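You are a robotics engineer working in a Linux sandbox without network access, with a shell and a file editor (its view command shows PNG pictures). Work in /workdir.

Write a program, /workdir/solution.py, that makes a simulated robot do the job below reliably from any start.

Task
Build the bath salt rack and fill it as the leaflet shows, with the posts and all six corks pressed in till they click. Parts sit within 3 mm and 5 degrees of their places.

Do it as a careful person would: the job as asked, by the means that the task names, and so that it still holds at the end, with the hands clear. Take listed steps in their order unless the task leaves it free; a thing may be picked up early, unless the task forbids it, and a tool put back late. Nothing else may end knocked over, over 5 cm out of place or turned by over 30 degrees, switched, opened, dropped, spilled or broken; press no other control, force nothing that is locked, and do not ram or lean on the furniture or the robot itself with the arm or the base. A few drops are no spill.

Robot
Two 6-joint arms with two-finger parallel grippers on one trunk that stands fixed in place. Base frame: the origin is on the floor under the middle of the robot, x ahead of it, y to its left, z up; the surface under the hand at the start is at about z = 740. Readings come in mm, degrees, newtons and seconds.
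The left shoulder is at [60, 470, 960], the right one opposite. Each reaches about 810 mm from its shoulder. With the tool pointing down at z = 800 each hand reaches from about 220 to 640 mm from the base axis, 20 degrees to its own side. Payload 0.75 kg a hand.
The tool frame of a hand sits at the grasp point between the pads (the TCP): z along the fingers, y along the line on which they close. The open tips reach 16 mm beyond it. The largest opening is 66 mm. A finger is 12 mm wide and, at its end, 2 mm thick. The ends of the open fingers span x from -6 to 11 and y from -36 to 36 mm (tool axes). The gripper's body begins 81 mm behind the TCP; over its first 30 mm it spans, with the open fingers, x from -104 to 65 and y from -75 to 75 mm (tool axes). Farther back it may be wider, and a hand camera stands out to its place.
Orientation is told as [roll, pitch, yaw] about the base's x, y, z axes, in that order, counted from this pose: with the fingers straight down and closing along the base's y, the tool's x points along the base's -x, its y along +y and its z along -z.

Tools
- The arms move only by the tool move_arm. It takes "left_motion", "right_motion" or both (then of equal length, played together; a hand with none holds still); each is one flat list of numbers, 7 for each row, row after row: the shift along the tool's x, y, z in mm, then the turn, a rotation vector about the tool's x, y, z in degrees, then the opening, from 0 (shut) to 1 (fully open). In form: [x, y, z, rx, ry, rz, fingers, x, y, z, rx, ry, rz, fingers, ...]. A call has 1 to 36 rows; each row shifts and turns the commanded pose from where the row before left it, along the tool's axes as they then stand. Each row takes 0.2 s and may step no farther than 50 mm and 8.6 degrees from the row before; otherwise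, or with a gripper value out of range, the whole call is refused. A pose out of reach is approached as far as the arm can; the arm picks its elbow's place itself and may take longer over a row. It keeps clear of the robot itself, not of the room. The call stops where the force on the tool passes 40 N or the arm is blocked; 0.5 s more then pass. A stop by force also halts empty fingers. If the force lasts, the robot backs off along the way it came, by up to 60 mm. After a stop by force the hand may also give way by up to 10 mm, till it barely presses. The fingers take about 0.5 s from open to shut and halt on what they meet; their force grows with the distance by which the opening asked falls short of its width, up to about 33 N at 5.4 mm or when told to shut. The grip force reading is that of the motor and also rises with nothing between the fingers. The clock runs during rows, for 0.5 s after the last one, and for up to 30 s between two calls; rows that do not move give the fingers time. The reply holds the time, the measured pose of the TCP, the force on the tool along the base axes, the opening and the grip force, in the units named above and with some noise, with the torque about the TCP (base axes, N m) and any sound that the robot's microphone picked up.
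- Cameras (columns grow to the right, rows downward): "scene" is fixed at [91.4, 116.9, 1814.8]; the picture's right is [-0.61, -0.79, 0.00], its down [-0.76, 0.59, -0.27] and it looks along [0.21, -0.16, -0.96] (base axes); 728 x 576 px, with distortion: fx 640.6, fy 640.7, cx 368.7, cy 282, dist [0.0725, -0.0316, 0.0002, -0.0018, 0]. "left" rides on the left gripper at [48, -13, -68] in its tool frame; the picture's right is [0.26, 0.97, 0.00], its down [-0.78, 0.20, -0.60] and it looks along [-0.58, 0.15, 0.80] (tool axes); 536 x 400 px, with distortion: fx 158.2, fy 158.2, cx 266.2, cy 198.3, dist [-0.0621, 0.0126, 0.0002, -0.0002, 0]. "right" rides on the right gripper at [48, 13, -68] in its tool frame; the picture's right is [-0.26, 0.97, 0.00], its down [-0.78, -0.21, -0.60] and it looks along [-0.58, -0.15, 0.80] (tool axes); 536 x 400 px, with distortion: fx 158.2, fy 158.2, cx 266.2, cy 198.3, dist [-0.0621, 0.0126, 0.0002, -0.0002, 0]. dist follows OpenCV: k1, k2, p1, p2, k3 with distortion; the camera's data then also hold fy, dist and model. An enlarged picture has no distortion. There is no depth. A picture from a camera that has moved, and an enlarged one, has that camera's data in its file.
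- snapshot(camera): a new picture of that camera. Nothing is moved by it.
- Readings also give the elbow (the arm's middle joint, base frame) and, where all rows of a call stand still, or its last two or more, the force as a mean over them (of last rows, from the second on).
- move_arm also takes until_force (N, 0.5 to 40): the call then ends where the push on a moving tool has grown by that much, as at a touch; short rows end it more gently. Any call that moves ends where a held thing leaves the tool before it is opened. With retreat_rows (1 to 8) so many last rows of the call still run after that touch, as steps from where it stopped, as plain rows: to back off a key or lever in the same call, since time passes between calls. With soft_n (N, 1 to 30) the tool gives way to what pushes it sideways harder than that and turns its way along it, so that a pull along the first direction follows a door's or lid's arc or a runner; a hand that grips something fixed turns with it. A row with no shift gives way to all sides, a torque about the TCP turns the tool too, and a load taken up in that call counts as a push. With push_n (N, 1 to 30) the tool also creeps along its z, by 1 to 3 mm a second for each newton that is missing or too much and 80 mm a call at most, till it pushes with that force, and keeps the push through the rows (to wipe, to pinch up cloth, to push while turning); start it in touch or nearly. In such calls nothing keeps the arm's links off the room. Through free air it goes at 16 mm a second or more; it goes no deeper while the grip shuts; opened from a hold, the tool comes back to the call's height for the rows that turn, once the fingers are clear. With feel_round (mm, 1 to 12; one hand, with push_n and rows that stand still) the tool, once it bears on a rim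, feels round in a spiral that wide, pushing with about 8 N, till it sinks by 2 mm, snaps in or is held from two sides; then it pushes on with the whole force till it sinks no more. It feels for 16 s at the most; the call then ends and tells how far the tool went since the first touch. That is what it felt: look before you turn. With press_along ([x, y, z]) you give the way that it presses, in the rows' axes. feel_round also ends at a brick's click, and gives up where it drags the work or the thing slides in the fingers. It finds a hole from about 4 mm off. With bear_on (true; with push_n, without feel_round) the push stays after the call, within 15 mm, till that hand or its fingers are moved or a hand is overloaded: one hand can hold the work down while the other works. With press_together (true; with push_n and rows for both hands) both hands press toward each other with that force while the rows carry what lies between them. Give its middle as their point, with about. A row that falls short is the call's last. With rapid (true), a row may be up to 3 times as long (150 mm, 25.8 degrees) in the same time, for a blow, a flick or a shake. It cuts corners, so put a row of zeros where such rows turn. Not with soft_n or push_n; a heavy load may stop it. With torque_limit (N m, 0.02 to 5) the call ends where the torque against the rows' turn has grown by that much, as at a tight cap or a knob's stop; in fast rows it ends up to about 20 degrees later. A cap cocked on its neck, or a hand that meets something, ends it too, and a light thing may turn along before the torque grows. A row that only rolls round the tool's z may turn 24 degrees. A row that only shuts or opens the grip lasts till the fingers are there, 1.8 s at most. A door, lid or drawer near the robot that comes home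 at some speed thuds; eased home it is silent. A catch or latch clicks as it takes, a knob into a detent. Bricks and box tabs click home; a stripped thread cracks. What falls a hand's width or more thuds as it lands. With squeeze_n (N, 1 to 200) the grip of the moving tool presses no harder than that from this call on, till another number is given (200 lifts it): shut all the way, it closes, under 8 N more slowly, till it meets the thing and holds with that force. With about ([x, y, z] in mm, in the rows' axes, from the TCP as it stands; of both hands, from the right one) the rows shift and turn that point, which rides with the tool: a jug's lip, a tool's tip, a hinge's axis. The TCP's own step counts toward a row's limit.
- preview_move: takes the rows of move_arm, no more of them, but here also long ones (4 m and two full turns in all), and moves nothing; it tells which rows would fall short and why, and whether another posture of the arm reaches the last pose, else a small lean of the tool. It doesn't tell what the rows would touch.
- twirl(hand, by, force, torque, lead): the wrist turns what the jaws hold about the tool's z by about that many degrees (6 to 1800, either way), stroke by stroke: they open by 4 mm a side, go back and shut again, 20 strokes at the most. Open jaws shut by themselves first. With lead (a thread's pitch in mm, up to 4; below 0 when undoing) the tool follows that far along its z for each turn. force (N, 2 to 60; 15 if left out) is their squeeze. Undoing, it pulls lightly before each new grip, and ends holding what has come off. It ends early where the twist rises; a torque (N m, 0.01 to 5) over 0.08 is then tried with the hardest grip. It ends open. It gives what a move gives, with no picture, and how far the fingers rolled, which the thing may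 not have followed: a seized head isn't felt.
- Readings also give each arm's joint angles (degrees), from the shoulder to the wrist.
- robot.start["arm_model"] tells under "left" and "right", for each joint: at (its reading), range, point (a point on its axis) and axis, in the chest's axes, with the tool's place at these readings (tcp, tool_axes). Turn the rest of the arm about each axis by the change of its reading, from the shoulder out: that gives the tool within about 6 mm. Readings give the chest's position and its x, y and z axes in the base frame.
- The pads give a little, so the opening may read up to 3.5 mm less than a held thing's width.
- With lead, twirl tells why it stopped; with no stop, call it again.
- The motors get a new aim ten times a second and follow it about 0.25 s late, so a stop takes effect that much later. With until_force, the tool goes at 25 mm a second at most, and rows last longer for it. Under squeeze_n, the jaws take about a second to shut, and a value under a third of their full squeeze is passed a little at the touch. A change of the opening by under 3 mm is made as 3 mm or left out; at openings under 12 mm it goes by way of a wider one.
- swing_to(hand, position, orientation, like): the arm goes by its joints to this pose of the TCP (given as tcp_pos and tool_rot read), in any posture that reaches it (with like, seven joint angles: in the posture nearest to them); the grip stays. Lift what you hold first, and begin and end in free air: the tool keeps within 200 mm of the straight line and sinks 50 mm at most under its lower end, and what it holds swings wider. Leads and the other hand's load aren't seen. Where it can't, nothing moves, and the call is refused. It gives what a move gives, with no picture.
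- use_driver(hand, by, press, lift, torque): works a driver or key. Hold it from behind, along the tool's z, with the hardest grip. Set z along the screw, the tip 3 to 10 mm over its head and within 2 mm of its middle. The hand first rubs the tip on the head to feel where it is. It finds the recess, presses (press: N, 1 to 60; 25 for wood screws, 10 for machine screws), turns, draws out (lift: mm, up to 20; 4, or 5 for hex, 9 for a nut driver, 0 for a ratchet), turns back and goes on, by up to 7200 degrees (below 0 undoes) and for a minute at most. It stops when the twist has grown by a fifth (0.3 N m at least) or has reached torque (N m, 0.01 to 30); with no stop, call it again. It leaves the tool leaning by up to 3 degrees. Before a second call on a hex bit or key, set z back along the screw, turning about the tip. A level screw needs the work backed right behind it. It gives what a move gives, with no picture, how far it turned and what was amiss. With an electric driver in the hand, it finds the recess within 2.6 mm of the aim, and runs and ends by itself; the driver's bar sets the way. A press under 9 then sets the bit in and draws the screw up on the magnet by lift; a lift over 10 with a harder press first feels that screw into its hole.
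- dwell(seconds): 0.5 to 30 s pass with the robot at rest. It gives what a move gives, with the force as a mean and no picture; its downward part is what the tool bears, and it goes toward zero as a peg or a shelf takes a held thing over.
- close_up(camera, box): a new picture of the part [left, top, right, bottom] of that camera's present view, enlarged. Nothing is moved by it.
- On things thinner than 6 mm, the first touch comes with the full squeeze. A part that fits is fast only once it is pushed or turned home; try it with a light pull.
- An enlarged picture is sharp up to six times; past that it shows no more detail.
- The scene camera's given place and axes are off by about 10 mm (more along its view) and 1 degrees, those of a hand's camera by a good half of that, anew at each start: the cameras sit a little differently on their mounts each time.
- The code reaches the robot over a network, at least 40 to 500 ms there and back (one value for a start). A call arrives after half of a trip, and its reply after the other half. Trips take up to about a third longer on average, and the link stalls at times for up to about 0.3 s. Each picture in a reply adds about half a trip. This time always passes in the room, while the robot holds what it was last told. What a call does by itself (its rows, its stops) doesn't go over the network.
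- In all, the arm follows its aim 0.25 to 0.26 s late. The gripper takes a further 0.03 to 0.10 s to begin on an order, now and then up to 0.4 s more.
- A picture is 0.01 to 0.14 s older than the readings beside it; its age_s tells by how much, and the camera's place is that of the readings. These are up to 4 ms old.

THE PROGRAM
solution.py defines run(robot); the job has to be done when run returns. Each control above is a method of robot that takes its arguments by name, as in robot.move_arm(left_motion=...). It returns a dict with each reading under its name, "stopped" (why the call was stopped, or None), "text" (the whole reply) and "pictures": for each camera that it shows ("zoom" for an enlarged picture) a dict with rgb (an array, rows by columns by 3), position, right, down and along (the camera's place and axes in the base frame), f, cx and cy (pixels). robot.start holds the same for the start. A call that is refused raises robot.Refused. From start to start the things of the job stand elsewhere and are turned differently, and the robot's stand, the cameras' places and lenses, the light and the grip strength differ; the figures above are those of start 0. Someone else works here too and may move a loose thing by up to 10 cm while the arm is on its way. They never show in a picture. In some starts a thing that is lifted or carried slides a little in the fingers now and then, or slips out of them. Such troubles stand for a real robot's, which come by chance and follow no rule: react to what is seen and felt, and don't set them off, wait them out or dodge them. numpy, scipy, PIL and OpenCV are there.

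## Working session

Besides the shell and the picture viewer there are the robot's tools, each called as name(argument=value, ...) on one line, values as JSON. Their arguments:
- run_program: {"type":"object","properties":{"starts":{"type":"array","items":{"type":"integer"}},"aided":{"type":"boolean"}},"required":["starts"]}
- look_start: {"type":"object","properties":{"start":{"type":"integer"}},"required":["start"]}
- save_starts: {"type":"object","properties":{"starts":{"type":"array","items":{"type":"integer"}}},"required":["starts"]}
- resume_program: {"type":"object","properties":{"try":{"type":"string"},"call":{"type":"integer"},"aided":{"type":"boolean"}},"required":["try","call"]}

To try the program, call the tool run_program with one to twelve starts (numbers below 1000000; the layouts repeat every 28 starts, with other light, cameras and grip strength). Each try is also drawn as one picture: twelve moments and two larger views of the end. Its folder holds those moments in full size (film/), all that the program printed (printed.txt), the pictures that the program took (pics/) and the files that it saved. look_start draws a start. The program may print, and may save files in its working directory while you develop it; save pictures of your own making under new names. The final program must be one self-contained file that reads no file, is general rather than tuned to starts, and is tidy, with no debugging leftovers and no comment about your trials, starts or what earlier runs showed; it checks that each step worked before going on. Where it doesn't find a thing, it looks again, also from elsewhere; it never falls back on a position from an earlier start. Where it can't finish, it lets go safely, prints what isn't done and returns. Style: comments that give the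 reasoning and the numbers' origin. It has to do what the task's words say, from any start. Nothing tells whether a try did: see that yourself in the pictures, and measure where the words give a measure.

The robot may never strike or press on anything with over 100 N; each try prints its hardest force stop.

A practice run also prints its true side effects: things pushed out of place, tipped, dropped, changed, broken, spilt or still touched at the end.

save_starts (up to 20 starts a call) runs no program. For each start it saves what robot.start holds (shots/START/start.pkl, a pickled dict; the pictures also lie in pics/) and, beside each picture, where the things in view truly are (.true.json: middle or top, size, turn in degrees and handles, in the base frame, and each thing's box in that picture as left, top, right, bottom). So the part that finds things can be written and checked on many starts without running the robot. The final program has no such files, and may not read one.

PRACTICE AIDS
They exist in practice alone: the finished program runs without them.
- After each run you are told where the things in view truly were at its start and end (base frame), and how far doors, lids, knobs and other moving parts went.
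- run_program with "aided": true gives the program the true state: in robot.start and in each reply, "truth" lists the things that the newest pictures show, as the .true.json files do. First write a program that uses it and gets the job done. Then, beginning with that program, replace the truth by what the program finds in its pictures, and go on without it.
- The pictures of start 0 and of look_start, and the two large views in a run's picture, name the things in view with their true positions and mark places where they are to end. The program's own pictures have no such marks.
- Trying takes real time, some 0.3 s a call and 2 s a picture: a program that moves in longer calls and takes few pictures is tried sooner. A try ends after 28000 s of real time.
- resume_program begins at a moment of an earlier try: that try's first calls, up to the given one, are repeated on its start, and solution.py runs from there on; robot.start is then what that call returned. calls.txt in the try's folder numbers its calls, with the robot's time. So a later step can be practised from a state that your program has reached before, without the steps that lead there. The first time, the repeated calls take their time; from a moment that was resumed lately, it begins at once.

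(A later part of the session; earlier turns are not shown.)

```bash
cd /workdir && cat src/10_geom.py src/20_shapes.py src/40_kin.py src/45_gripper.py
```

```text
import numpy as np
import cv2
from scipy.optimize import linear_sum_assignment
from scipy.spatial import ConvexHull

# ----------------------------------------------------------------------------------------------
# Geometry.  Poses are 4 x 4 matrices; lengths are in mm, angles in degrees unless said otherwise.
# ----------------------------------------------------------------------------------------------
X, Y, Z = np.eye(3)
inverse = np.linalg.inv
FINGERS_DOWN = np.diag([-1.0, 1.0, -1.0])       # the tool's axes at roll = pitch = yaw = 0


def norm(v):
    return float(np.linalg.norm(v))


def unit(v):
    return np.asarray(v, float) / np.maximum(np.linalg.norm(v, axis=-1, keepdims=True), 1e-9)


def wrap(angle, period=360.0):
    return (angle + period / 2) % period - period / 2


def turn(vector):
    """Rotation matrix of a rotation vector in degrees."""
    return cv2.Rodrigues(np.radians(np.asarray(vector, float)))[0]


def turn_of(R):
    """Rotation vector, in degrees, of a rotation matrix."""
    return np.degrees(cv2.Rodrigues(np.ascontiguousarray(R[:3, :3]))[0].ravel())


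def turn_between(a, b):
    """The least rotation that takes direction a to direction b."""
    axis = np.cross(a, b)
    return turn(unit(axis) * np.degrees(np.arctan2(norm(axis), np.dot(a, b))))


def angle_between(a, b):
    return float(np.degrees(np.arctan2(norm(np.cross(a, b)), np.dot(a, b))))


def heading(v):
    return float(np.degrees(np.arctan2(v[1], v[0])))


def toward(azimuth):
    return np.array([np.cos(np.radians(azimuth)), np.sin(np.radians(azimuth)), 0.0])


def pose(p=(0, 0, 0), R=None):
    T = np.eye(4)
    T[:3, 3] = p
    if R is not None:
        T[:3, :3] = R
    return T


def apply(T, points):
    return np.asarray(points, float) @ T[:3, :3].T + T[:3, 3]


def shifted(T, by):
    return pose(by) @ T


def turned_about(R, point):
    return pose(point - R @ point, R)


def nudged(T, step):
    """T shifted by step[:3] and turned about its own origin by step[3:], both in the outer frame."""
    return pose(T[:3, 3] + step[:3], turn(step[3:]) @ T[:3, :3])


def difference(A, B):
    """The step that nudges B onto A."""
    return np.r_[A[:3, 3] - B[:3, 3], turn_of(A[:3, :3] @ B[:3, :3].T)]


def tool_pose(p, azimuth, tilt):
    """The tool at p with its jaws level, its fingers leaning by tilt from straight down toward azimuth."""
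    return pose(p, turn(azimuth * Z) @ turn(-tilt * Y) @ FINGERS_DOWN)


def lattice(ranges, step):
    """Points on the faces of a box."""
    grid = np.stack(np.meshgrid(*[np.linspace(a, b, int(np.ceil((b - a) / step)) + 1) for a, b in ranges]), -1)
    grid = grid.reshape(-1, 3)
    return grid[np.any((grid == grid.min(axis=0)) | (grid == grid.max(axis=0)), axis=1)]


# ----------------------------------------------------------------------------------------------
# The things.  Sizes are those of the kit, measured in enlarged pictures.  Flat things have their
# origin under their middle and their y along their length; round ones have it at their lower end.
# ----------------------------------------------------------------------------------------------
TABLE_Z = 740.0
FOOT_SIZE = (76.0, 262.0, 19.5)
RAIL_SIZE = (42.0, 262.0, 10.0)
POST_Y = (120.0, -120.0)
PITCH = 36.0
TUBE_Y = (90.0, 54.0, 18.0, -18.0, -54.0, -90.0)     # left to right, seen from the label (at -x)
# The leaflet's order of the salts, with each one's place on the colour wheel.
HUES = {'red': 0, 'orange': 30, 'yellow': 55, 'green': 115, 'blue': 205, 'purple': 275}
TUBE_HOLE_R, PEG_HOLE_R, CORK_HOLE_R = 12.75, 4.45, 9.55
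POST_R, PEG_R, POST_LOW, POST_HIGH, POST_LENGTH = 8.0, 4.0, 11.0, 66.0, 84.0
TUBE_R, TUBE_LENGTH, SALT_LEVEL = 12.0, 110.0, 91.0
CORK_R, PLUG_R, PLUG_LENGTH, CORK_LENGTH = 13.0, 9.2, 11.0, 24.0
PLATE = 7.0                                     # thickness of both boards
CORK_STRIP_TOP, TUBE_STRIP_TOP, RAIL_REST = 21.0, 33.0, 19.3
CORK_HOLES = [(x, y) for x in (-70.0, -10.0) for y in (100.0, 40.0, -20.0)]
POST_HOLES = [(-70.0, -90.0), (-10.0, -90.0)]
RAIL_ON_BOARD = (67.0, 0.0, RAIL_REST)
TUBE_HOLES = [(x, y) for x in (-45.0, 45.0) for y in (80.0, 0.0, -80.0)]
ON_TABLE = ('foot', 'cork board', 'tube board')
SPACING = 3.0                                   # between the points at which edges are looked for


class Shape:
    """A thing's solids (for hiding and collisions) and its edges (for finding it in pictures)."""

    def __init__(self):
        self.boxes, self.drums = [], []
        self.fixed = np.zeros((0, 4, 3))        # per edge point: place, tangent, both faces' normals
        self.height = 0.0

    @property
    def radius(self):
        """Of a ball round the middle that holds it."""
        flat = max([norm(np.abs(m[:2]) + h[:2]) for m, h in self.boxes] + [drum[3] for drum in self.drums])
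        return np.hypot(flat, self.height / 2)

    def _edge(self, points, tangents, first, second):
        rows = np.stack(np.broadcast_arrays(points, tangents, first, second), axis=1)
        self.fixed = np.concatenate([self.fixed, rows])

    def line(self, a, b, first, second):
        a, b = np.asarray(a, float), np.asarray(b, float)
        n = max(2, int(norm(b - a) / SPACING))
        self._edge(a + (np.arange(n)[:, None] + 0.5) / n * (b - a), unit(b - a), first, second)
        return self

    def circle(self, x, y, z, radius, cap, wall=1.0):
        """The edge between a face with normal cap * z and a wall that faces out (1) or in (-1)."""
        a = np.linspace(0, 2 * np.pi, int(max(16, 3 * radius)), endpoint=False)
        out = np.c_[np.cos(a), np.sin(a), 0 * a]
        self._edge((x, y, z) + radius * out, np.cross(Z, out), cap * Z, wall * out)
        return self

    def box(self, x, y, z, size, edges=True):
        half = np.array(size) / 2
        middle = np.array([x, y, z + half[2]])
        self.boxes.append((middle, half))
        self.height = max(self.height, z + size[2])
        for i in range(3 * edges):
            along, a, b = np.roll(np.eye(3), -i, axis=0)
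            for first in (a, -a):
                for second in (b, -b):
                    corner = middle + half * (first + second)
                    self.line(corner - half * along, corner + half * along, first, second)
        return self

    def drum(self, low, high, radius, low_radius=None, caps=(-1, 1)):
        low_radius = low_radius or radius
        self.drums.append((low, high, low_radius, radius))
        self.height = max(self.height, high)
        for cap in caps:
            self.circle(0, 0, high if cap > 0 else low, radius if cap > 0 else low_radius, cap)
        return self

    def edges(self, eye):
        """The edge points that face the eye: place, tangent, the way out, and whether an outline."""
        place, tangent, first, second = self.fixed.transpose(1, 0, 2)
        facing = [np.sum((eye - place) * n, axis=1) > 0 for n in (first, second)]
        keep = facing[0] | facing[1]
        parts = [(place[keep], tangent[keep], (first + second)[keep], (facing[0] ^ facing[1])[keep])]
        away = norm(eye[:2])
        for low, high, low_radius, radius in self.drums:
            if away > 1.05 * max(radius, low_radius):
                n = int(np.clip((high - low) / 2, 4, 24))
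                s = (np.arange(n)[:, None] + 0.5) / n
                for side in (1, -1):
                    out = toward(heading(eye) + side * np.degrees(np.arccos(radius / away)))
                    a, b = low * Z + low_radius * out, high * Z + radius * out
                    parts.append((a + s * (b - a), 0 * s + unit(b - a), 0 * s + out, np.ones(n, bool)))
        return [np.concatenate(column) for column in zip(*parts)]

    def hit(self, eye, rays, grow=0.0):
        """For each ray eye + t * ray, the t at which it first meets a solid, or infinity."""
        first = np.full(len(rays), np.inf)
        rays = np.where(np.abs(rays) < 1e-9, 1e-9, rays)
        spans = []
        for middle, half in self.boxes:
            a, b = (middle - half - grow - eye) / rays, (middle + half + grow - eye) / rays
            spans.append((np.minimum(a, b).max(axis=1), np.maximum(a, b).min(axis=1)))
        for low, high, low_radius, radius in self.drums:
            flat = np.sum(rays[:, :2] ** 2, axis=1)
            near = -(rays[:, :2] @ eye[:2]) / flat
            room = near ** 2 - (eye[:2] @ eye[:2] - ((radius + low_radius) / 2 + grow) ** 2) / flat
            half = np.where(room > 0, np.sqrt(np.abs(room)), -1.0)
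            a, b = (low - grow - eye[2]) / rays[:, 2], (high + grow - eye[2]) / rays[:, 2]
            spans.append((np.maximum(near - half, np.minimum(a, b)), np.minimum(near + half, np.maximum(a, b))))
        for enter, leave in spans:
            first = np.where((enter < leave) & (enter > 0), np.minimum(first, enter), first)
        return first

    def distance(self, points):
        """How far each point lies outside the solids (negative inside)."""
        gaps = [np.abs(points - middle) - half for middle, half in self.boxes]
        for low, high, _, radius in self.drums:
            gaps.append(np.c_[np.hypot(points[:, 0], points[:, 1]) - radius,
                              np.abs(points[:, 2] - (low + high) / 2) - (high - low) / 2])
        return np.min([np.linalg.norm(np.maximum(g, 0), axis=1) + np.minimum(g.max(axis=1), 0)
                       for g in gaps], axis=0)


def holed_bar(size):
    shape = Shape().box(0, 0, 0, size)
    for y in TUBE_Y + POST_Y:
        shape.circle(0, y, size[2], TUBE_HOLE_R if y in TUBE_Y else PEG_HOLE_R, 1, -1)
    return shape


def cork_board():
    shape = Shape().box(0, 0, 0, (200, 266, PLATE))
    for x, _ in POST_HOLES:
        shape.box(x, 5, PLATE, (36, 234, CORK_STRIP_TOP - PLATE))
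    for x, y in CORK_HOLES:
        shape.circle(x, y, CORK_STRIP_TOP, CORK_HOLE_R, 1, -1)
    for y in (72, -72):
        shape.box(RAIL_ON_BOARD[0], y, PLATE, (54, 10, RAIL_REST - PLATE), edges=False)
    return shape


def tube_board():
    shape = Shape().box(0, 0, 0, (200, 262, PLATE))
    for x in (-45, 45):
        shape.box(x, 0, PLATE, (44, 220, TUBE_STRIP_TOP - PLATE))
    return shape


SHAPES = {
    'foot': holed_bar(FOOT_SIZE),
    'rail': holed_bar(RAIL_SIZE),
    'cork board': cork_board(),
    'tube board': tube_board(),
    'post': Shape().drum(0, POST_LOW, PEG_R, caps=(-1,)).drum(POST_LOW, POST_HIGH, POST_R)
                   .drum(POST_HIGH, POST_LENGTH - 4, PEG_R, caps=()).drum(POST_LENGTH - 4, POST_LENGTH, 3.0, PEG_R, caps=()),
    'tube': Shape().drum(0, TUBE_LENGTH, TUBE_R, caps=(1,)).circle(0, 0, TUBE_LENGTH, TUBE_R - 2, 1, -1)
                   .circle(0, 0, 1.5, TUBE_R, -1),                        # its lower edge is rounded
    'cork': Shape().drum(0, PLUG_LENGTH, PLUG_R, 8.5, caps=(-1,)).drum(PLUG_LENGTH, CORK_LENGTH, CORK_R, caps=(-1,))
                   .circle(0, 0, CORK_LENGTH - 0.4, CORK_R - 0.5, 1),     # its top edge is rounded
}


def flat_pose(x, y, yaw, z=TABLE_Z):
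    return pose((x, y, z), turn(yaw * Z))


class Thing:
    def __init__(self, kind, T, on=None, name=None, shape=None):
        self.kind, self.name, self.T = kind, name or kind, T
        self.on = on                            # the big thing that it sits on, if any
        self.shape = shape or SHAPES[kind]
        self.sure = True                        # whether it is known well enough how it lies

    def at(self, x, y, z):
        return apply(self.T, (x, y, z))

    @property
    def axis(self):
        return self.T[:3, 2]

    @property
    def middle(self):
        return self.at(0, 0, self.shape.height / 2)



class Seat:
    """A place on a big thing.  mouths: how far above it a part is when its end meets each hole on its way."""

    def __init__(self, base, local, mouths=(), tube=None, cost=0.0):
        self.base, self.local, self.mouths, self.tube, self.cost = base, local, mouths, tube, cost
        self.hover = max(mouths, default=5) + 20            # the height from which it is looked at
        self.part, self.clicked, self.done = None, False, False

    @property
    def T(self):
        if self.tube:                           # a cork goes where its tube's rim is, which has some play
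            return pose(self.tube.at(0, 0, TUBE_LENGTH - PLUG_LENGTH), self.base.T[:3, :3])
        return self.base.T @ self.local


# ----------------------------------------------------------------------------------------------
# The arms: waist, shoulder and elbow, then a wrist whose three axes meet in one point.
# ----------------------------------------------------------------------------------------------
class Linkage:
    """Kinematics of an arm.  Both arms' angles count the same way here: right-handed about +z or +y."""
    CRANK = np.degrees(np.arctan2(60, 300))     # the elbow sits 60 mm ahead of the upper arm's 300 mm line

    def __init__(self, model, chest):
        points = np.array(model['point'])
        self.shoulder = points[1] + chest
        self.upper, self.fore = norm(points[3] - points[1]), norm(points[5] - points[3])
        self.hand = norm(np.array(model['tcp']) - points[5])
        self.limits = np.delete(np.array(model['range']), 2, axis=0)    # the third joint is a dummy

    def frames(self, q):
        """The tool's pose, and a point and an axis for each joint."""
        waist = turn(q[0] * Z)
        elbow = self.shoulder + waist @ turn((q[1] + self.CRANK) * Y) @ Z * self.upper
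        fore = waist @ turn((q[1] + q[2]) * Y)
        wrist = elbow + fore[:, 2] * self.fore
        rolled = fore @ turn(q[3] * Z)
        R = rolled @ turn(q[4] * Y) @ turn(q[5] * Z)
        return (pose(wrist + R[:, 2] * self.hand, R), np.array([self.shoulder] * 2 + [elbow] + [wrist] * 3),
                np.array([Z, waist[:, 1], waist[:, 1], fore[:, 2], rolled[:, 1], R[:, 2]]))

    def forward(self, q):
        return self.frames(q)[0]

    def jacobian(self, q, point=None):
        """Motion of the point (mm) and turn of the tool (radians) for each radian of each joint."""
        T, points, axes = self.frames(q)
        return np.r_[np.cross(axes, (T[:3, 3] if point is None else point) - points).T, axes.T]

    def stretch(self, T):
        return norm(T[:3, 3] - T[:3, 2] * self.hand - self.shoulder)

    def angles(self, T):
        """The joint angles for a tool pose, elbow up; beyond its reach the arm just points there."""
        wrist = T[:3, 3] - T[:3, 2] * self.hand - self.shoulder
        d = min(norm(wrist), self.upper + self.fore - 0.1)
        rise = np.degrees(np.arccos((self.upper ** 2 + d ** 2 - self.fore ** 2) / (2 * self.upper * d)))
        drop = np.degrees(np.arccos((self.fore ** 2 + d ** 2 - self.upper ** 2) / (2 * self.fore * d)))
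        lean = angle_between(Z, wrist)
        M = (turn(heading(wrist) * Z) @ turn((lean + drop) * Y)).T @ T[:3, :3]
        return np.array([heading(wrist), lean - rise - self.CRANK, rise + drop + self.CRANK,
                         heading(M[:, 2]), angle_between(Z, M[:, 2]), heading((-M[2, 0], M[2, 1]))])


def trunk_gap(points):
    """How far points are from the beam that bears the arms, and from their bases; sized by preview_move's answers."""
    beam = points[:, [0, 2]] - (156, 872)
    base = np.c_[np.hypot(points[:, 0] - 60, np.abs(points[:, 1]) - 470) - 85, points[:, 2] - 1020]
    return np.min([np.linalg.norm(np.maximum(g, 0), axis=1) + np.minimum(g.max(axis=1), 0) for g in (beam, base)], axis=0)


# The gripper in its tool frame.  The fingers were triangulated in the hand cameras' pictures; y counts
# from a finger's pad.  The other parts are boxes (x, y, z ranges) round what the scene camera shows.
FULL_OPENING = 66.0
TIP_Z, TIP_X = 16.3, (-2.2, 7.6)
PAD_X = sum(TIP_X) / 2
FINGER_PARTS = [
    [(x, y, TIP_Z) for x in TIP_X for y in (0, 2.1)] + [(x, y, -40) for x in (-23, 19) for y in (5, 26.5)],
    [(x, y, z) for x, z in ((19, -40), (26, -47), (26, -57), (17, -81), (-23, -40), (-27, -54), (-22, -81))
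     for y in (6, 27)]]
FINGER_EDGES = [((TIP_X[1], 0, TIP_Z), (TIP_X[0], 0, TIP_Z)), ((TIP_X[0], 0, TIP_Z), (-23.5, 6, -42.7)),
                ((TIP_X[1], 2.1, TIP_Z), (18.2, 24.6, -35.7))]
BODY_PARTS = [((-38, 30), (-75, 75), (-112, -81)),       # the fingers' slide
              ((-32, 32), (-32, 32), (-230, -112)),      # motor and wrist
              ((-106, -32), (-28, 28), (-160, -81))]     # the bracket opposite the camera
CAMERA_BOX = ((42, 68), (-12, 12), (-90, -62))           # y from the camera's own place


def finger_points(points, width, side):
    points = np.array(points, float)
    points[..., 1] = side * (points[..., 1] + width / 2)
    return points


def finger_outline(width):
    """The fingers' edges that stand out against the background, as a thing that can be fitted."""
    shape = Shape()
    for side in (1, -1):
        for a, b in finger_points(FINGER_EDGES, width, side):
            shape.line(a, b, X - Z, X - Z)
    return Thing('fingers', np.eye(4), shape=shape)


def finger_mask(picture, tool, width, margin):
    """1 for the pixels whose rays meet a finger that is grown by the margin."""
    step = 4
    columns, rows = [np.arange(step / 2 - 0.5, n, step) for n in picture.size]
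    rays = picture.rays(np.stack(np.meshgrid(columns, rows), axis=-1)) @ tool[:3, :3]
    eye, mask = apply(inverse(tool), picture.eye), np.zeros(len(rays), bool)
    for side in (1, -1):
        for part in FINGER_PARTS:
            planes = ConvexHull(finger_points(part, width, side)).equations
            closing = rays @ planes[:, :3].T
            t = (margin - planes[:, 3] - planes[:, :3] @ eye) / np.where(closing == 0, 1e-9, closing)
            enter, leave = np.where(closing < 0, t, 0).max(axis=1), np.where(closing >= 0, t, np.inf).min(axis=1)
            mask |= np.maximum(enter, 0) < leave
    return cv2.resize(mask.reshape(len(rows), -1).astype(np.float32), tuple(picture.size))


def finger_cloud():
    """Points on the outside of a finger, closer together toward its tip."""
    points = []
    for z in (TIP_Z, 13, 9, 5, 0, -6, -13, -21, -30, -40):
        s = (TIP_Z - z) / (TIP_Z + 40)
        low, high = np.array([TIP_X[0], 0]) + s * np.array([-21, 5]), np.array([TIP_X[1], 2.1]) + s * np.array([11.5, 24.4])
        points += [(x, y, z) for x in np.linspace(low[0], high[0], 3) for y in (low[1], high[1])]
    return np.r_[points, lattice(((-27, 26), (6, 27), (-81, -50)), 18)]


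FINGER_CLOUD = finger_cloud()
```

```bash
cd /workdir && cat src/50_hand.py src/60_world.py
```

```text
class Trouble(Exception):
    """A step did not work out; whoever catches this looks again and tries anew."""


class Lost(Trouble):
    def __init__(self, thing):
        super().__init__(f'the {thing.name} is not where it was')
        self.thing = thing


class Stuck(Trouble):
    """The load has to be put down and taken anew."""


class Hand:
    """One arm with its gripper and camera.  Poses are true ones: the readings, put right by the errors."""
    STIFFNESS = np.radians([43, 265, 227, 10.4, 37, 10.4]) * 1000   # N mm a degree: this arm type's servo gains
    PACE = np.array([6, 6, 7, 14, 10, 14])                          # most degrees a row, in free air
    MOST_STRETCH = 597.0                                            # shoulder to wrist; straight at 606

    def __init__(self, robot, side):
        self.robot, self.side = robot, side
        self.sign = 1 if side == 'left' else -1
        self.link = Linkage(robot.start['arm_model'][side], np.array(robot.start['chest position']))
        self.errors = np.zeros(18)              # of the joints' zeros, of the shoulder's pose, and what is left
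        self.trim = np.zeros(6)                 # how far each joint has lately had to be aimed off
        self.held, self.grip = None, None       # a thing, and its pose in the tool frame
        self.span, self.origin = 0.0, None      # its width there, and the seat that it came from
        self.heard = ''
        self._read(robot.start)
        self.command, self.opening = self.reading.copy(), FULL_OPENING
        self.lens = Picture(robot.start['pictures'][side])
        self.mount = self.given_mount = inverse(self.reading) @ self.lens.T
        self.mount_match = 0.6                  # a fit of the camera's place has to beat this
        self.body = np.concatenate([lattice(part, 16) for part in BODY_PARTS]
                                   + [lattice(CAMERA_BOX, 13) + self.mount[1, 3] * Y])

    # ---- where the hand is

    def _read(self, reply):
        roll, pitch, yaw = reply[self.side + '_tool_rot']
        self.width = reply[self.side + '_gripper_width']
        self.force = np.array(reply[self.side + '_ft_force'])
        self.update(pose(reply[self.side + '_tcp_pos'], turn(yaw * Z) @ turn(pitch * Y) @ turn(roll * X) @ FINGERS_DOWN))

    def update(self, reading=None):
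        self.reading = self.reading if reading is None else reading
        self.base = nudged(pose(self.link.shoulder), self.errors[6:12]) @ pose(-self.link.shoulder)
        self.q = self.link.angles(self.reading)
        self.T = self.pose_at(self.q)
        if self.held:
            self.held.T = self.T @ self.grip

    def pose_at(self, q):
        return nudged(self.base @ self.link.forward(q + self.errors[:6]), self.errors[12:])

    def _as_built(self, T):
        return inverse(self.base) @ nudged(T, -self.errors[12:])

    def angles(self, T):
        return self.link.angles(self._as_built(T)) - self.errors[:6]

    def sensitivity(self):
        """How the tool shifts and turns with each of the errors."""
        J, base = self.link.jacobian(self.q), np.eye(6)
        base[:3, 3:] = np.radians(np.cross(np.eye(3), self.T[:3, 3] - self.link.shoulder)).T
        return np.c_[np.r_[np.radians(J[:3]), J[3:]], base, np.eye(6)]

    def spare_reach(self, T):
        return self.MOST_STRETCH - self.link.stretch(self._as_built(T))

    def drawn_in(self, T):
        """T, moved toward the shoulder if it is out of reach."""
        wrist = apply(T, -self.link.hand * Z)
        return shifted(T, unit(wrist - self.link.shoulder) * min(0, self.spare_reach(T) - 4))

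    def awkwardness(self, T):
        """0 for an easy posture; infinite out of reach, near a joint's end, or with the wrist straight."""
        spare = self.spare_reach(T)
        if not 0 < spare < 370:
            return np.inf
        q = self.angles(T)
        leeway = np.minimum(q - self.link.limits[:, 0], self.link.limits[:, 1] - q)
        if np.any(leeway < (10, 4, 10, 10, 10, 10)) or q[4] < 16:
            return np.inf
        # A nearly straight arm is hard to aim in height.
        return (max(0, 12 - spare) / 8 + max(0, 40 - spare) / 45 + max(0, 10 - leeway[1]) / 6
                + max(0, 35 - q[4]) / 10 + max(0, abs(q[3]) - 45) / 60 + max(0, abs(q[5]) - 100) / 100)

    # ---- moving

    def _play(self, commands):
        """Sends commanded poses, one a row, and raises Trouble if the arm stops early."""
        rows, last = [], self.command
        for T in commands:
            step = inverse(last) @ T
            shift, spin = step[:3, 3], turn_of(step)
            n = int(max(norm(shift) / 48, norm(spin) / 8.3)) + 1
            rows += [[*(turn(-spin * i / n) @ shift / n), *(spin / n), self.opening / FULL_OPENING] for i in range(n)]
            last = T
        self.command, sent = last, self.command
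        for first in range(0, len(rows), 36):
            flat = [float(v) for row in rows[first:first + 36] for v in row]
            try:
                reply = self.robot.move_arm(**{self.side + '_motion': flat})
            except self.robot.Refused as refusal:
                self.command = sent
                raise Trouble(f'the {self.side} arm refused: {refusal}')
            for row in rows[first:first + 36]:
                sent = sent @ pose(row[:3], turn(row[3:6]))
            self._read(reply)
            self.heard += ' '.join(line for line in reply['text'].splitlines() if line.startswith('heard'))
            if reply['stopped'] or 'commanded pose is now' in reply['text']:
                self.command = self.reading.copy()
                raise Trouble(f"the {self.side} arm stopped: {reply['stopped'] or 'a row fell short'}")
            if 'out of reach' in reply['text']:
                self._anchor(reply)
                raise Trouble(f'the {self.side} arm fell short')

    def _anchor(self, reply):
        """After a row has fallen short nothing tells where the command stands, so it is set to the reading."""
        self.command = self.reading.copy()
        try:
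            self._read(self.robot.swing_to(hand=self.side, position=reply[self.side + '_tcp_pos'],
                                           orientation=reply[self.side + '_tool_rot'], like=reply[self.side + '_joint angles']))
        except self.robot.Refused:
            self.command = self.link.forward(self.q + self.sag(self.q))

    # The next two were measured by coming to a dozen postures from both sides.  Only the shoulder's
    # figures change much: they grow with the lever of the gripper's weight.

    def _lever(self, q):
        return norm((apply(self.link.forward(q), -110 * Z) - self.link.shoulder)[:2])

    def friction(self, q):
        """The degrees by which each joint trails its aim."""
        return np.array([0.12, 0.05 + 0.0015 * self._lever(q), 0.35, 0.2, 0.2, 0.15])

    def sag(self, q):
        """The degrees by which each joint must be aimed off to come to rest at q."""
        return np.array([0, 0.95 - 0.0029 * self._lever(q), -0.15, 0.4, -0.15, -0.2]) + self.trim

    def give(self, q, point, force):
        """The degrees by which each joint must be aimed off to bear with a force (N) at a point of the tool.

        Aiming the tool straight on instead would push sideways too, since the arm is softer some ways.
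        """
        return self.link.jacobian(q, apply(self.link.forward(q), point))[:3].T @ force / self.STIFFNESS

    def aim(self, aims):
        """Plays joint aims, one set a row, with the sag on top."""
        self._play([self.link.forward(q + self.sag(q)) for q in aims])

    def _leads(self, path):
        """For each row, what friction takes from each joint, going by the way that it last moved."""
        last, way, leads = self.q, np.zeros(6), []
        for q in path:
            moves = np.abs(q - last) > 0.08
            way, last = np.where(moves, np.sign(q - last), way), np.where(moves, q, last)
            leads.append(way * self.friction(q))
        return np.array(leads)

    def run(self, path, free=True):
        """Follows joint angles, one set a row.  In free air the miss at the end goes into the trim."""
        aims = list(path + self._leads(path))
        # At the end the lead is taken back, so that nothing creeps while a picture is taken.
        self.aim(aims + [aims[-1]] * 2 + [path[-1]])
        if free:
            self.trim += 0.4 * np.clip(path[-1] - self.q, -1, 1)

    def line(self, start, end, speed):
        """The joint angles of a straight way, at that many mm a second."""
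        step = difference(end, start)
        n = int(max(norm(step[:3]), 3 * norm(step[3:])) / (0.2 * speed)) + 1
        return [self.angles(nudged(start, step * (i + 1) / n)) for i in range(n)]

    def swing(self, start, end):
        """The joint angles of a way that is straight for the joints, and eased at both ends."""
        a, b = self.angles(start), self.angles(end)
        n = int(np.max(np.abs(b - a) / self.PACE) * np.pi / 2) + 2
        return [a + (b - a) * (1 - np.cos(np.pi * (i + 1) / n)) / 2 for i in range(n)]

    def glide(self, T, speed=50.0, free=True):
        self.run(self.line(self.T, T, speed), free)

    def tremble(self, q):
        """Stays at q with a dying tremor that breaks the joints' friction, so that none sticks short."""
        self.aim([q + size * self.friction(q) for size in np.linspace(2.0, 0.8, 8) * (-1) ** np.arange(8)] + [q])

    def settle(self, T, points, within=1.5):
        """Goes to T and corrects until the points (tool frame) are that near their aims."""
        trim = self.trim.copy()
        if norm(difference(T, self.T)[:3]) > 4:
            self.glide(T)
        q, held_up = self.angles(T), 0
        for i in range(5):
            miss = apply(T, points) - apply(self.T, points)
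            trace('    settle', miss.ravel(), difference(T, self.T)[3:], self.trim)
            if np.linalg.norm(miss * (1, 1, 0.7), axis=-1).max() < within:
                return
            # In free air the hand stops up to a centimetre too high now and then, but not time after time.
            held_up = (held_up + 1) * (np.min(miss[..., 2]) < -3.5)
            if held_up > 2 or (i and np.min(miss[..., 2]) < -15):
                self.trim = trim
                self.relax()
                raise Trouble(f'the {self.side} hand rests on something')
            self.tremble(q)
            self.trim += 0.5 * np.clip(q - self.q, -1, 1)
        trace('    settle', (apply(T, points) - apply(self.T, points)).ravel(), 'gave up')

    def peck(self, poses, point):
        """Goes through five poses, and at the last three a point of the tool bears down with 3 N."""
        path = [self.angles(T) for T in poses]
        self.aim([q + lead + self.give(q, point, -force * Z)
                  for q, lead, force in zip(path, self._leads(path), (0, 0, 2, 3, 3))])

    def bear(self, T, point, force):
        """Stays at T and lets the push of a point of the tool grow to that force (N), straight down."""
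        q = self.angles(T)
        give = self.give(q, point, -force * Z)
        now = self.link.angles(self.command) - self.sag(q)
        goal = q + give + np.clip(give, -self.friction(q), self.friction(q))
        self.aim([now + (goal - now) * share for share in (0.35, 0.7, 1, 1)])

    def relax(self):
        """Takes the load off the joints where they stand."""
        self.aim([self.q] * 2)

    def rise(self, by, speed=50.0):
        self.glide(self.drawn_in(shifted(self.T, by * Z)), speed, free=False)

    def open_to(self, opening):
        self.opening = float(np.clip(opening, 0, FULL_OPENING))
        self._play([self.command] * 3)

    # ---- looking

    def picture(self, around=None):
        """A new picture; enlarged, if points are given, so that it just holds them."""
        if around is None:
            data = self.robot.snapshot(camera=self.side)['pictures'][self.side]
        else:
            self.lens.T, size = self.T @ self.mount, self.lens.size
            pixels = np.clip(self.lens.project(around), 0, size)
            low, high = pixels.min(axis=0), pixels.max(axis=0)
            half = size / 2 * np.clip(np.max((high - low + 12) / size), 1 / 5, 0.6)
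            middle = np.clip((low + high) / 2, half, size - half)
            box = [int(v) for v in np.r_[middle - half, middle + half]]
            data = self.robot.close_up(camera=self.side, box=box)['pictures']['zoom']
        picture = Picture(data)
        self.update(picture.T @ inverse(self.given_mount))
        picture.T = self.T @ self.mount
        picture.blind = finger_mask(picture, self.T, self.width, 1.5)
        return picture

    def calibrate_camera(self):
        """The camera may sit 2 cm off its given place, most along its view.  The open fingers tell where it is."""
        tips = np.concatenate([finger_points([(0, 0, 24), (16, 14, -20), (-18, 0, -25)], self.width, s) for s in (1, -1)])
        pictures = [self.picture(), self.picture(apply(self.T, tips))]
        for picture in pictures:
            picture.T, picture.blind = self.given_mount, 0 * picture.blind
        spread = np.kron(np.eye(2), self.given_mount[:3, :3]) * [5, 5, 10, 0.35, 0.35, 0.35]
        # The fingers' inner edges make a false fit that reaches 0.8, so the search is run many times.
        fit = max((Fit(pictures, [finger_outline(self.width)], [], self.given_mount[:3, 3], spread) for _ in range(16)),
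                  key=lambda fit: fit.match)
        trace('mount', self.side, fit.match, fit.spread @ fit.state)
        if fit.match > self.mount_match:
            self.mount, self.mount_match = inverse(fit.move) @ self.given_mount, fit.match
        return self.mount_match > 0.83


# ----------------------------------------------------------------------------------------------
# What is known of the table.
# ----------------------------------------------------------------------------------------------
class World:
    """The things, and one Kalman filter for the arms' errors and the places of the three big things.

    The big things lie flat on the table, so every sight of one also tells the camera's tilt and height.
    """
    # The task gives a hand's error as some millimetres and 2 to 6 degrees.  Fits from many postures put
    # the degrees in the wrist's zeros and the millimetres in the shoulder's place, and leave about 1 mm.
    ARM_DOUBT = np.array([0.5, 0.4, 0.4, 2.2, 2.2, 2.2] + [7, 7, 3, 0.2, 0.2, 0] + [1.0, 1.0, 1.0, 0.25, 0.25, 0.2])

    def __init__(self, robot):
        self.hands = [Hand(robot, 'left'), Hand(robot, 'right')]
        self.left, self.right = self.hands
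        self.things = []
        self.edge = None                        # the table's front edge, as a pose on the cork board
        self.bare = np.zeros(GRID.shape[:2], bool)      # where the table behind the boards was seen bare
        self.elbow_room = None                  # for each cell, how far off a stranger may then stand
        self.covariance = np.diag(np.r_[self.ARM_DOUBT, self.ARM_DOUBT, np.zeros(9)] ** 2)
        self.last_look = {hand: hand.reading for hand in self.hands}

    def all(self, kind):
        return [thing for thing in self.things if thing.kind == kind]

    def the(self, kind):
        return next(iter(self.all(kind)), None)

    def family(self, base):
        return [thing for thing in self.things if thing is base or thing.on is base]

    def besides(self, things):
        return [thing for thing in self.things if thing not in things]

    def _slots(self, owner):
        if owner in self.hands:
            return 18 * self.hands.index(owner) + np.arange(18)
        return 36 + 3 * ON_TABLE.index(owner.kind) + np.arange(3)

    def put(self, base, T):
        move = T @ inverse(base.T)
        for thing in self.family(base):
            thing.T = move @ thing.T

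    def unsettle(self, base, mm, degrees):
        """Notes that a big thing may have been shifted and turned by about so much."""
        slots = self._slots(base)
        self.covariance[slots, slots] += np.array([mm, mm, degrees]) ** 2

    def _forget_posture(self, hand):
        """The last six errors hold only near the posture in which they were seen."""
        travel = difference(hand.reading, self.last_look[hand])
        self.last_look[hand] = hand.reading
        keep, slots = np.exp(-0.02 - norm(travel[:3]) / 300 - norm(travel[3:]) / 60), self._slots(hand)[12:]
        self.covariance[slots] *= keep
        self.covariance[:, slots] *= keep
        self.covariance[slots, slots] += (1 - keep ** 2) * self.ARM_DOUBT[12:] ** 2
        return (keep - 1) * hand.errors[12:]

    def _sight(self, hand, base):
        """How a big thing shifts and turns in the hand's view, about the tool, with each of the errors."""
        A = np.zeros((6, len(self.covariance)))
        A[:, self._slots(hand)] = -hand.sensitivity()
        A[:, self._slots(base)] = np.c_[np.eye(6)[:, :2], np.r_[np.radians(np.cross(Z, (hand.T - base.T)[:3, 3])), Z]]
        return A

    def spotted(self, hand, base, T):
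        """Puts a big thing where a search by colour saw it, which is good to 7 mm and 3 degrees in the hand's view."""
        self.put(base, T)
        slots = self._slots(base)
        self.covariance[slots], self.covariance[:, slots] = 0, 0
        self.unsettle(base, 60, 12)
        ray = base.T[:3, 3] - hand.T[:3, 3]
        across = np.cross(unit(ray), [X, Y])
        H = np.r_[np.c_[across, np.radians(np.cross(ray, across))], [np.r_[0 * Z, Z]]] @ self._sight(hand, base)
        HP = H @ self.covariance
        self.covariance -= HP.T @ np.linalg.solve(HP @ H.T + np.diag([7.0, 7.0, 3.0]) ** 2, HP)

    def locate(self, hand, pictures, base, least=0.5):
        """Fits a big thing, with all that sits on it, and shares the surprise between it and the arm."""
        self._correct(hand, pictures, np.r_[np.zeros(12), self._forget_posture(hand)])
        seen_from, pivot, A = hand.T, hand.T[:3, 3], self._sight(hand, base)
        family, before, best, covariance = self.family(base), base.T, None, self.covariance
        # If it isn't where it was left, it was pushed: the arm's errors don't jump.
        for mm, degrees in ((0, 0), (2.5, 1), (7, 3)):
            wider = covariance.copy()
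            wider[self._slots(base), self._slots(base)] += np.array([mm, mm, degrees]) ** 2
            fit = Fit(pictures, family, self.besides(family), pivot, np.linalg.cholesky(A @ wider @ A.T))
            self.put(base, before)
            if fit.count > 30 and fit.match > (best.match + 0.04 if best else least):
                best, self.covariance = fit, wider
            if best and best.match > 0.72:
                break
        if best and base.kind == 'foot' and (pictures[0].whole or norm(best.spread[:2]) > 5):
            best = self._against_neighbours(best, base)
        trace('  locate', hand.side, base.name, round((best or fit).match, 2), int(fit.count), best and best.spread @ best.state, best and np.linalg.norm(best.spread, axis=1))
        if best is None:
            show(pictures[-1], family, self.besides(family), 'lost')
            return False
        S = A @ self.covariance @ A.T
        gain = self.covariance @ A.T @ np.linalg.inv(S)
        change = gain @ best.spread @ best.state
        self.covariance += gain @ (best.doubt - S) @ gain.T
        for big in self.things:
            if big.kind in ON_TABLE:
                dx, dy, dyaw = change[self._slots(big)]
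                self.put(big, flat_pose(big.T[0, 3] + dx, big.T[1, 3] + dy, heading(big.T[:, 0]) + dyaw))
        for each in self.hands:
            self._correct(each, pictures if each is hand else [], change[self._slots(each)])
        # The filter is linear; what it leaves over is taken up here, so that the camera sees the thing as fitted.
        exact = base.T @ inverse(best.move @ before) @ seen_from
        self._correct(hand, pictures, np.r_[np.zeros(12), difference(exact, hand.T)])
        show(pictures[-1], family, self.besides(family), base.kind)
        return True

    def _against_neighbours(self, fit, foot):
        """The rack's holes repeat, so a fit may be one off.  Returns the right one, or None if that is too far."""
        before = foot.T
        for way in (PITCH, -PITCH):
            start = shifted(fit.move, way * before[:3, 1])
            self.put(foot, start @ before)
            rival = Fit(fit.pictures, fit.things, fit.others, fit.pivot, fit.spread)
            self.put(foot, before)
            trace('    rival', fit.match, rival.match, rival.count)
            if rival.count > 30 and rival.match > fit.match + 0.03:
                rival.move = rival.move @ start
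                rival.state = np.linalg.solve(fit.spread, difference(rival.move @ pose(fit.pivot), pose(fit.pivot)))
                return rival if norm(rival.state) < 5 else None
        return fit

    def look(self, hand, base, points, wide=False):
        """Takes an enlarged picture of some points and measures a big thing by it, or else by a whole one."""
        pictures = [hand.picture(points)]
        if wide or not self.locate(hand, pictures, base):
            pictures.insert(0, hand.picture())
            if not self.locate(hand, pictures, base):
                raise Lost(base)
        return pictures

    def in_view(self, hand, T, base):
        """How many of a big thing's edge points the camera would see past the load, with the tool at T."""
        lens = hand.lens
        lens.T = T @ hand.mount
        lens.blind = finger_mask(lens, T, hand.width, 1.5)
        return Edges(lens, self.family(base), [Thing(hand.held.kind, T @ hand.grip)]).weight.sum()

    @staticmethod
    def _correct(hand, pictures, change):
        before = hand.T
        hand.errors += change
        hand.update()
        for picture in pictures:
            picture.T = hand.T @ inverse(before) @ picture.T

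    def refine(self, pictures, thing, spread, pivot=None, axes=None, starts=(), least=0.45):
        """Fits one small thing; spread is along the axes, by default its own.  A poor fit leaves it where it was.

        starts: steps along those axes from which it is tried as well.  They count only if they fit clearly better.
        """
        before, best = thing.T, (-1.0, None, None)
        axes = np.kron(np.eye(2), thing.T[:3, :3] if axes is None else axes)
        pivot = thing.middle if pivot is None else pivot
        for step in [np.zeros(6)] * 2 + list(starts):
            thing.T = nudged(pose(pivot), axes @ step) @ pose(-pivot) @ before
            fit = Fit(pictures, [thing], self.besides([thing]), pivot, axes * spread)
            best = max(best, (fit.match * (fit.count > 12) - 0.07 * np.any(step), thing.T, fit), key=lambda trial: trial[0])
            if best[0] > 0.8:
                break
        thing.T = best[1]
        trace('  refine', thing.name, round(best[2].match, 2), int(best[2].count), axes.T @ difference(thing.T @ inverse(before) @ pose(pivot), pose(pivot)), np.sqrt(np.diag(best[2].doubt)))
        show(pictures[-1], [thing], self.besides([thing]), thing.kind)
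        thing.T = best[1] if best[0] > least else before
        return best[0] > least

    # ---- room to move

    def on_table(self, points):
        """How far points lie within the table's front edge."""
        return apply(inverse(self.the('cork board').T @ self.edge), points)[..., 0]

    def room_behind(self, points):
        """How far points are from the strangers behind the boards, which are kept clear of as a whole.

        The leaflet starts 2 cm behind the boards and leans back by 30 degrees; beside it, past the
        cork board, stand things up to 16 cm high, a hand's width back.
        """
        board = self.the('cork board')
        if board is None or board.T[2, 3] < 0:
            return points[:, 2] - TABLE_Z - 165
        x = points[:, 0] - board.T[0, 3] - 100
        y, z = points[:, 1] - board.T[1, 3], points[:, 2] - TABLE_Z
        room = np.minimum(np.maximum(0.87 * (15 - x) + 0.5 * z, 75 - y), np.maximum(60 - x, z - 165))
        if self.elbow_room is None:
            return room
        cells = np.clip(np.rint((points - GRID[0, 0])[:, :2] / CELL).astype(int), 0, np.array(self.bare.shape) - 1)
        return np.maximum(room, self.elbow_room[cells[:, 0], cells[:, 1]])

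    def note_bare(self, bare):
        self.bare, self.elbow_room = self.bare | bare, None
        free = self.bare | (self.room_behind(GRID.reshape(-1, 3) + TABLE_Z * Z) > 0).reshape(bare.shape)
        self.elbow_room = np.where(free, CELL * cv2.distanceTransform(free.astype(np.uint8), cv2.DIST_L2, 5) - 8, -np.inf)

    def clearance(self, hand, T, width, skip=(), load=False):
        """The least gap between the gripper at T (with its load, if asked) and anything else, up to 40 mm."""
        parts = [finger_points(FINGER_CLOUD, width, side) for side in (1, -1)]
        if load and hand.held:
            parts.append(apply(hand.grip, hand.held.shape.fixed[::4, 0]))
        points = apply(T, np.concatenate(parts + [hand.body]))
        gaps = np.min([points[:, 2] - TABLE_Z, self.room_behind(points), trunk_gap(points)], axis=0)
        for thing in self.things:
            if thing is not hand.held and thing not in skip:
                near = np.sum((points - thing.middle) ** 2, axis=1) < (thing.shape.radius + 45) ** 2
                if near.any():
                    gaps[near] = np.minimum(gaps[near], thing.shape.distance(apply(inverse(thing.T), points[near])))
        gaps[-len(hand.body):] -= 6                 # the body is known less well than the fingers
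        return min(40.0, float(gaps.min()))

    def travel(self, hand, T):
        """Goes to T by the lowest way that keeps 25 mm clear, or as clear as its ends are."""
        start, width = hand.T, max(hand.width, hand.opening)
        ends = [self.clearance(hand, end, width, load=True) for end in (start, T)]
        best = None
        for up, down in sorted(((a, b) for a in (0, 40, 80, 130, 190) for b in (0, 40, 80, 130, 190)), key=sum):
            high = [hand.drawn_in(shifted(end, rise * Z)) if rise else end for end, rise in ((start, up), (T, down))]
            legs = [hand.line(start, high[0], 120) if up else [], hand.swing(*high),
                    hand.line(high[1], T, 120) if down else []]
            path, short = sum(legs, []), 0.0
            if min(q[4] for q in path) < min(10, hand.q[4] - 2) or np.abs(np.diff([hand.q] + path, axis=0)).max() > 30:
                continue
            for q in path:
                at = hand.pose_at(q)
                # The faster the arm, the more it cuts corners; near the ends it is slow.
                need = min([25.0] + [gap - 1 + 0.25 * norm(at[:2, 3] - end[:2, 3]) for gap, end in zip(ends, (start, T))])
                short = max(short, need - self.clearance(hand, at, width, load=True))
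                if best and short >= best[0]:
                    break
            if best is None or short < best[0]:
                best = short, path, up, down
            if short <= 0:
                break
        if best is None or best[0] > 12:
            raise Trouble(f'the {hand.side} arm has no free way')
        trace(' travel', hand.side, T[:3, 3], best[0], best[2:], len(best[1]), hand.angles(T),
              hand.held and max(angle_between((hand.pose_at(q) @ hand.grip)[:3, 2], Z) for q in best[1]))
        hand.run(best[1])
```

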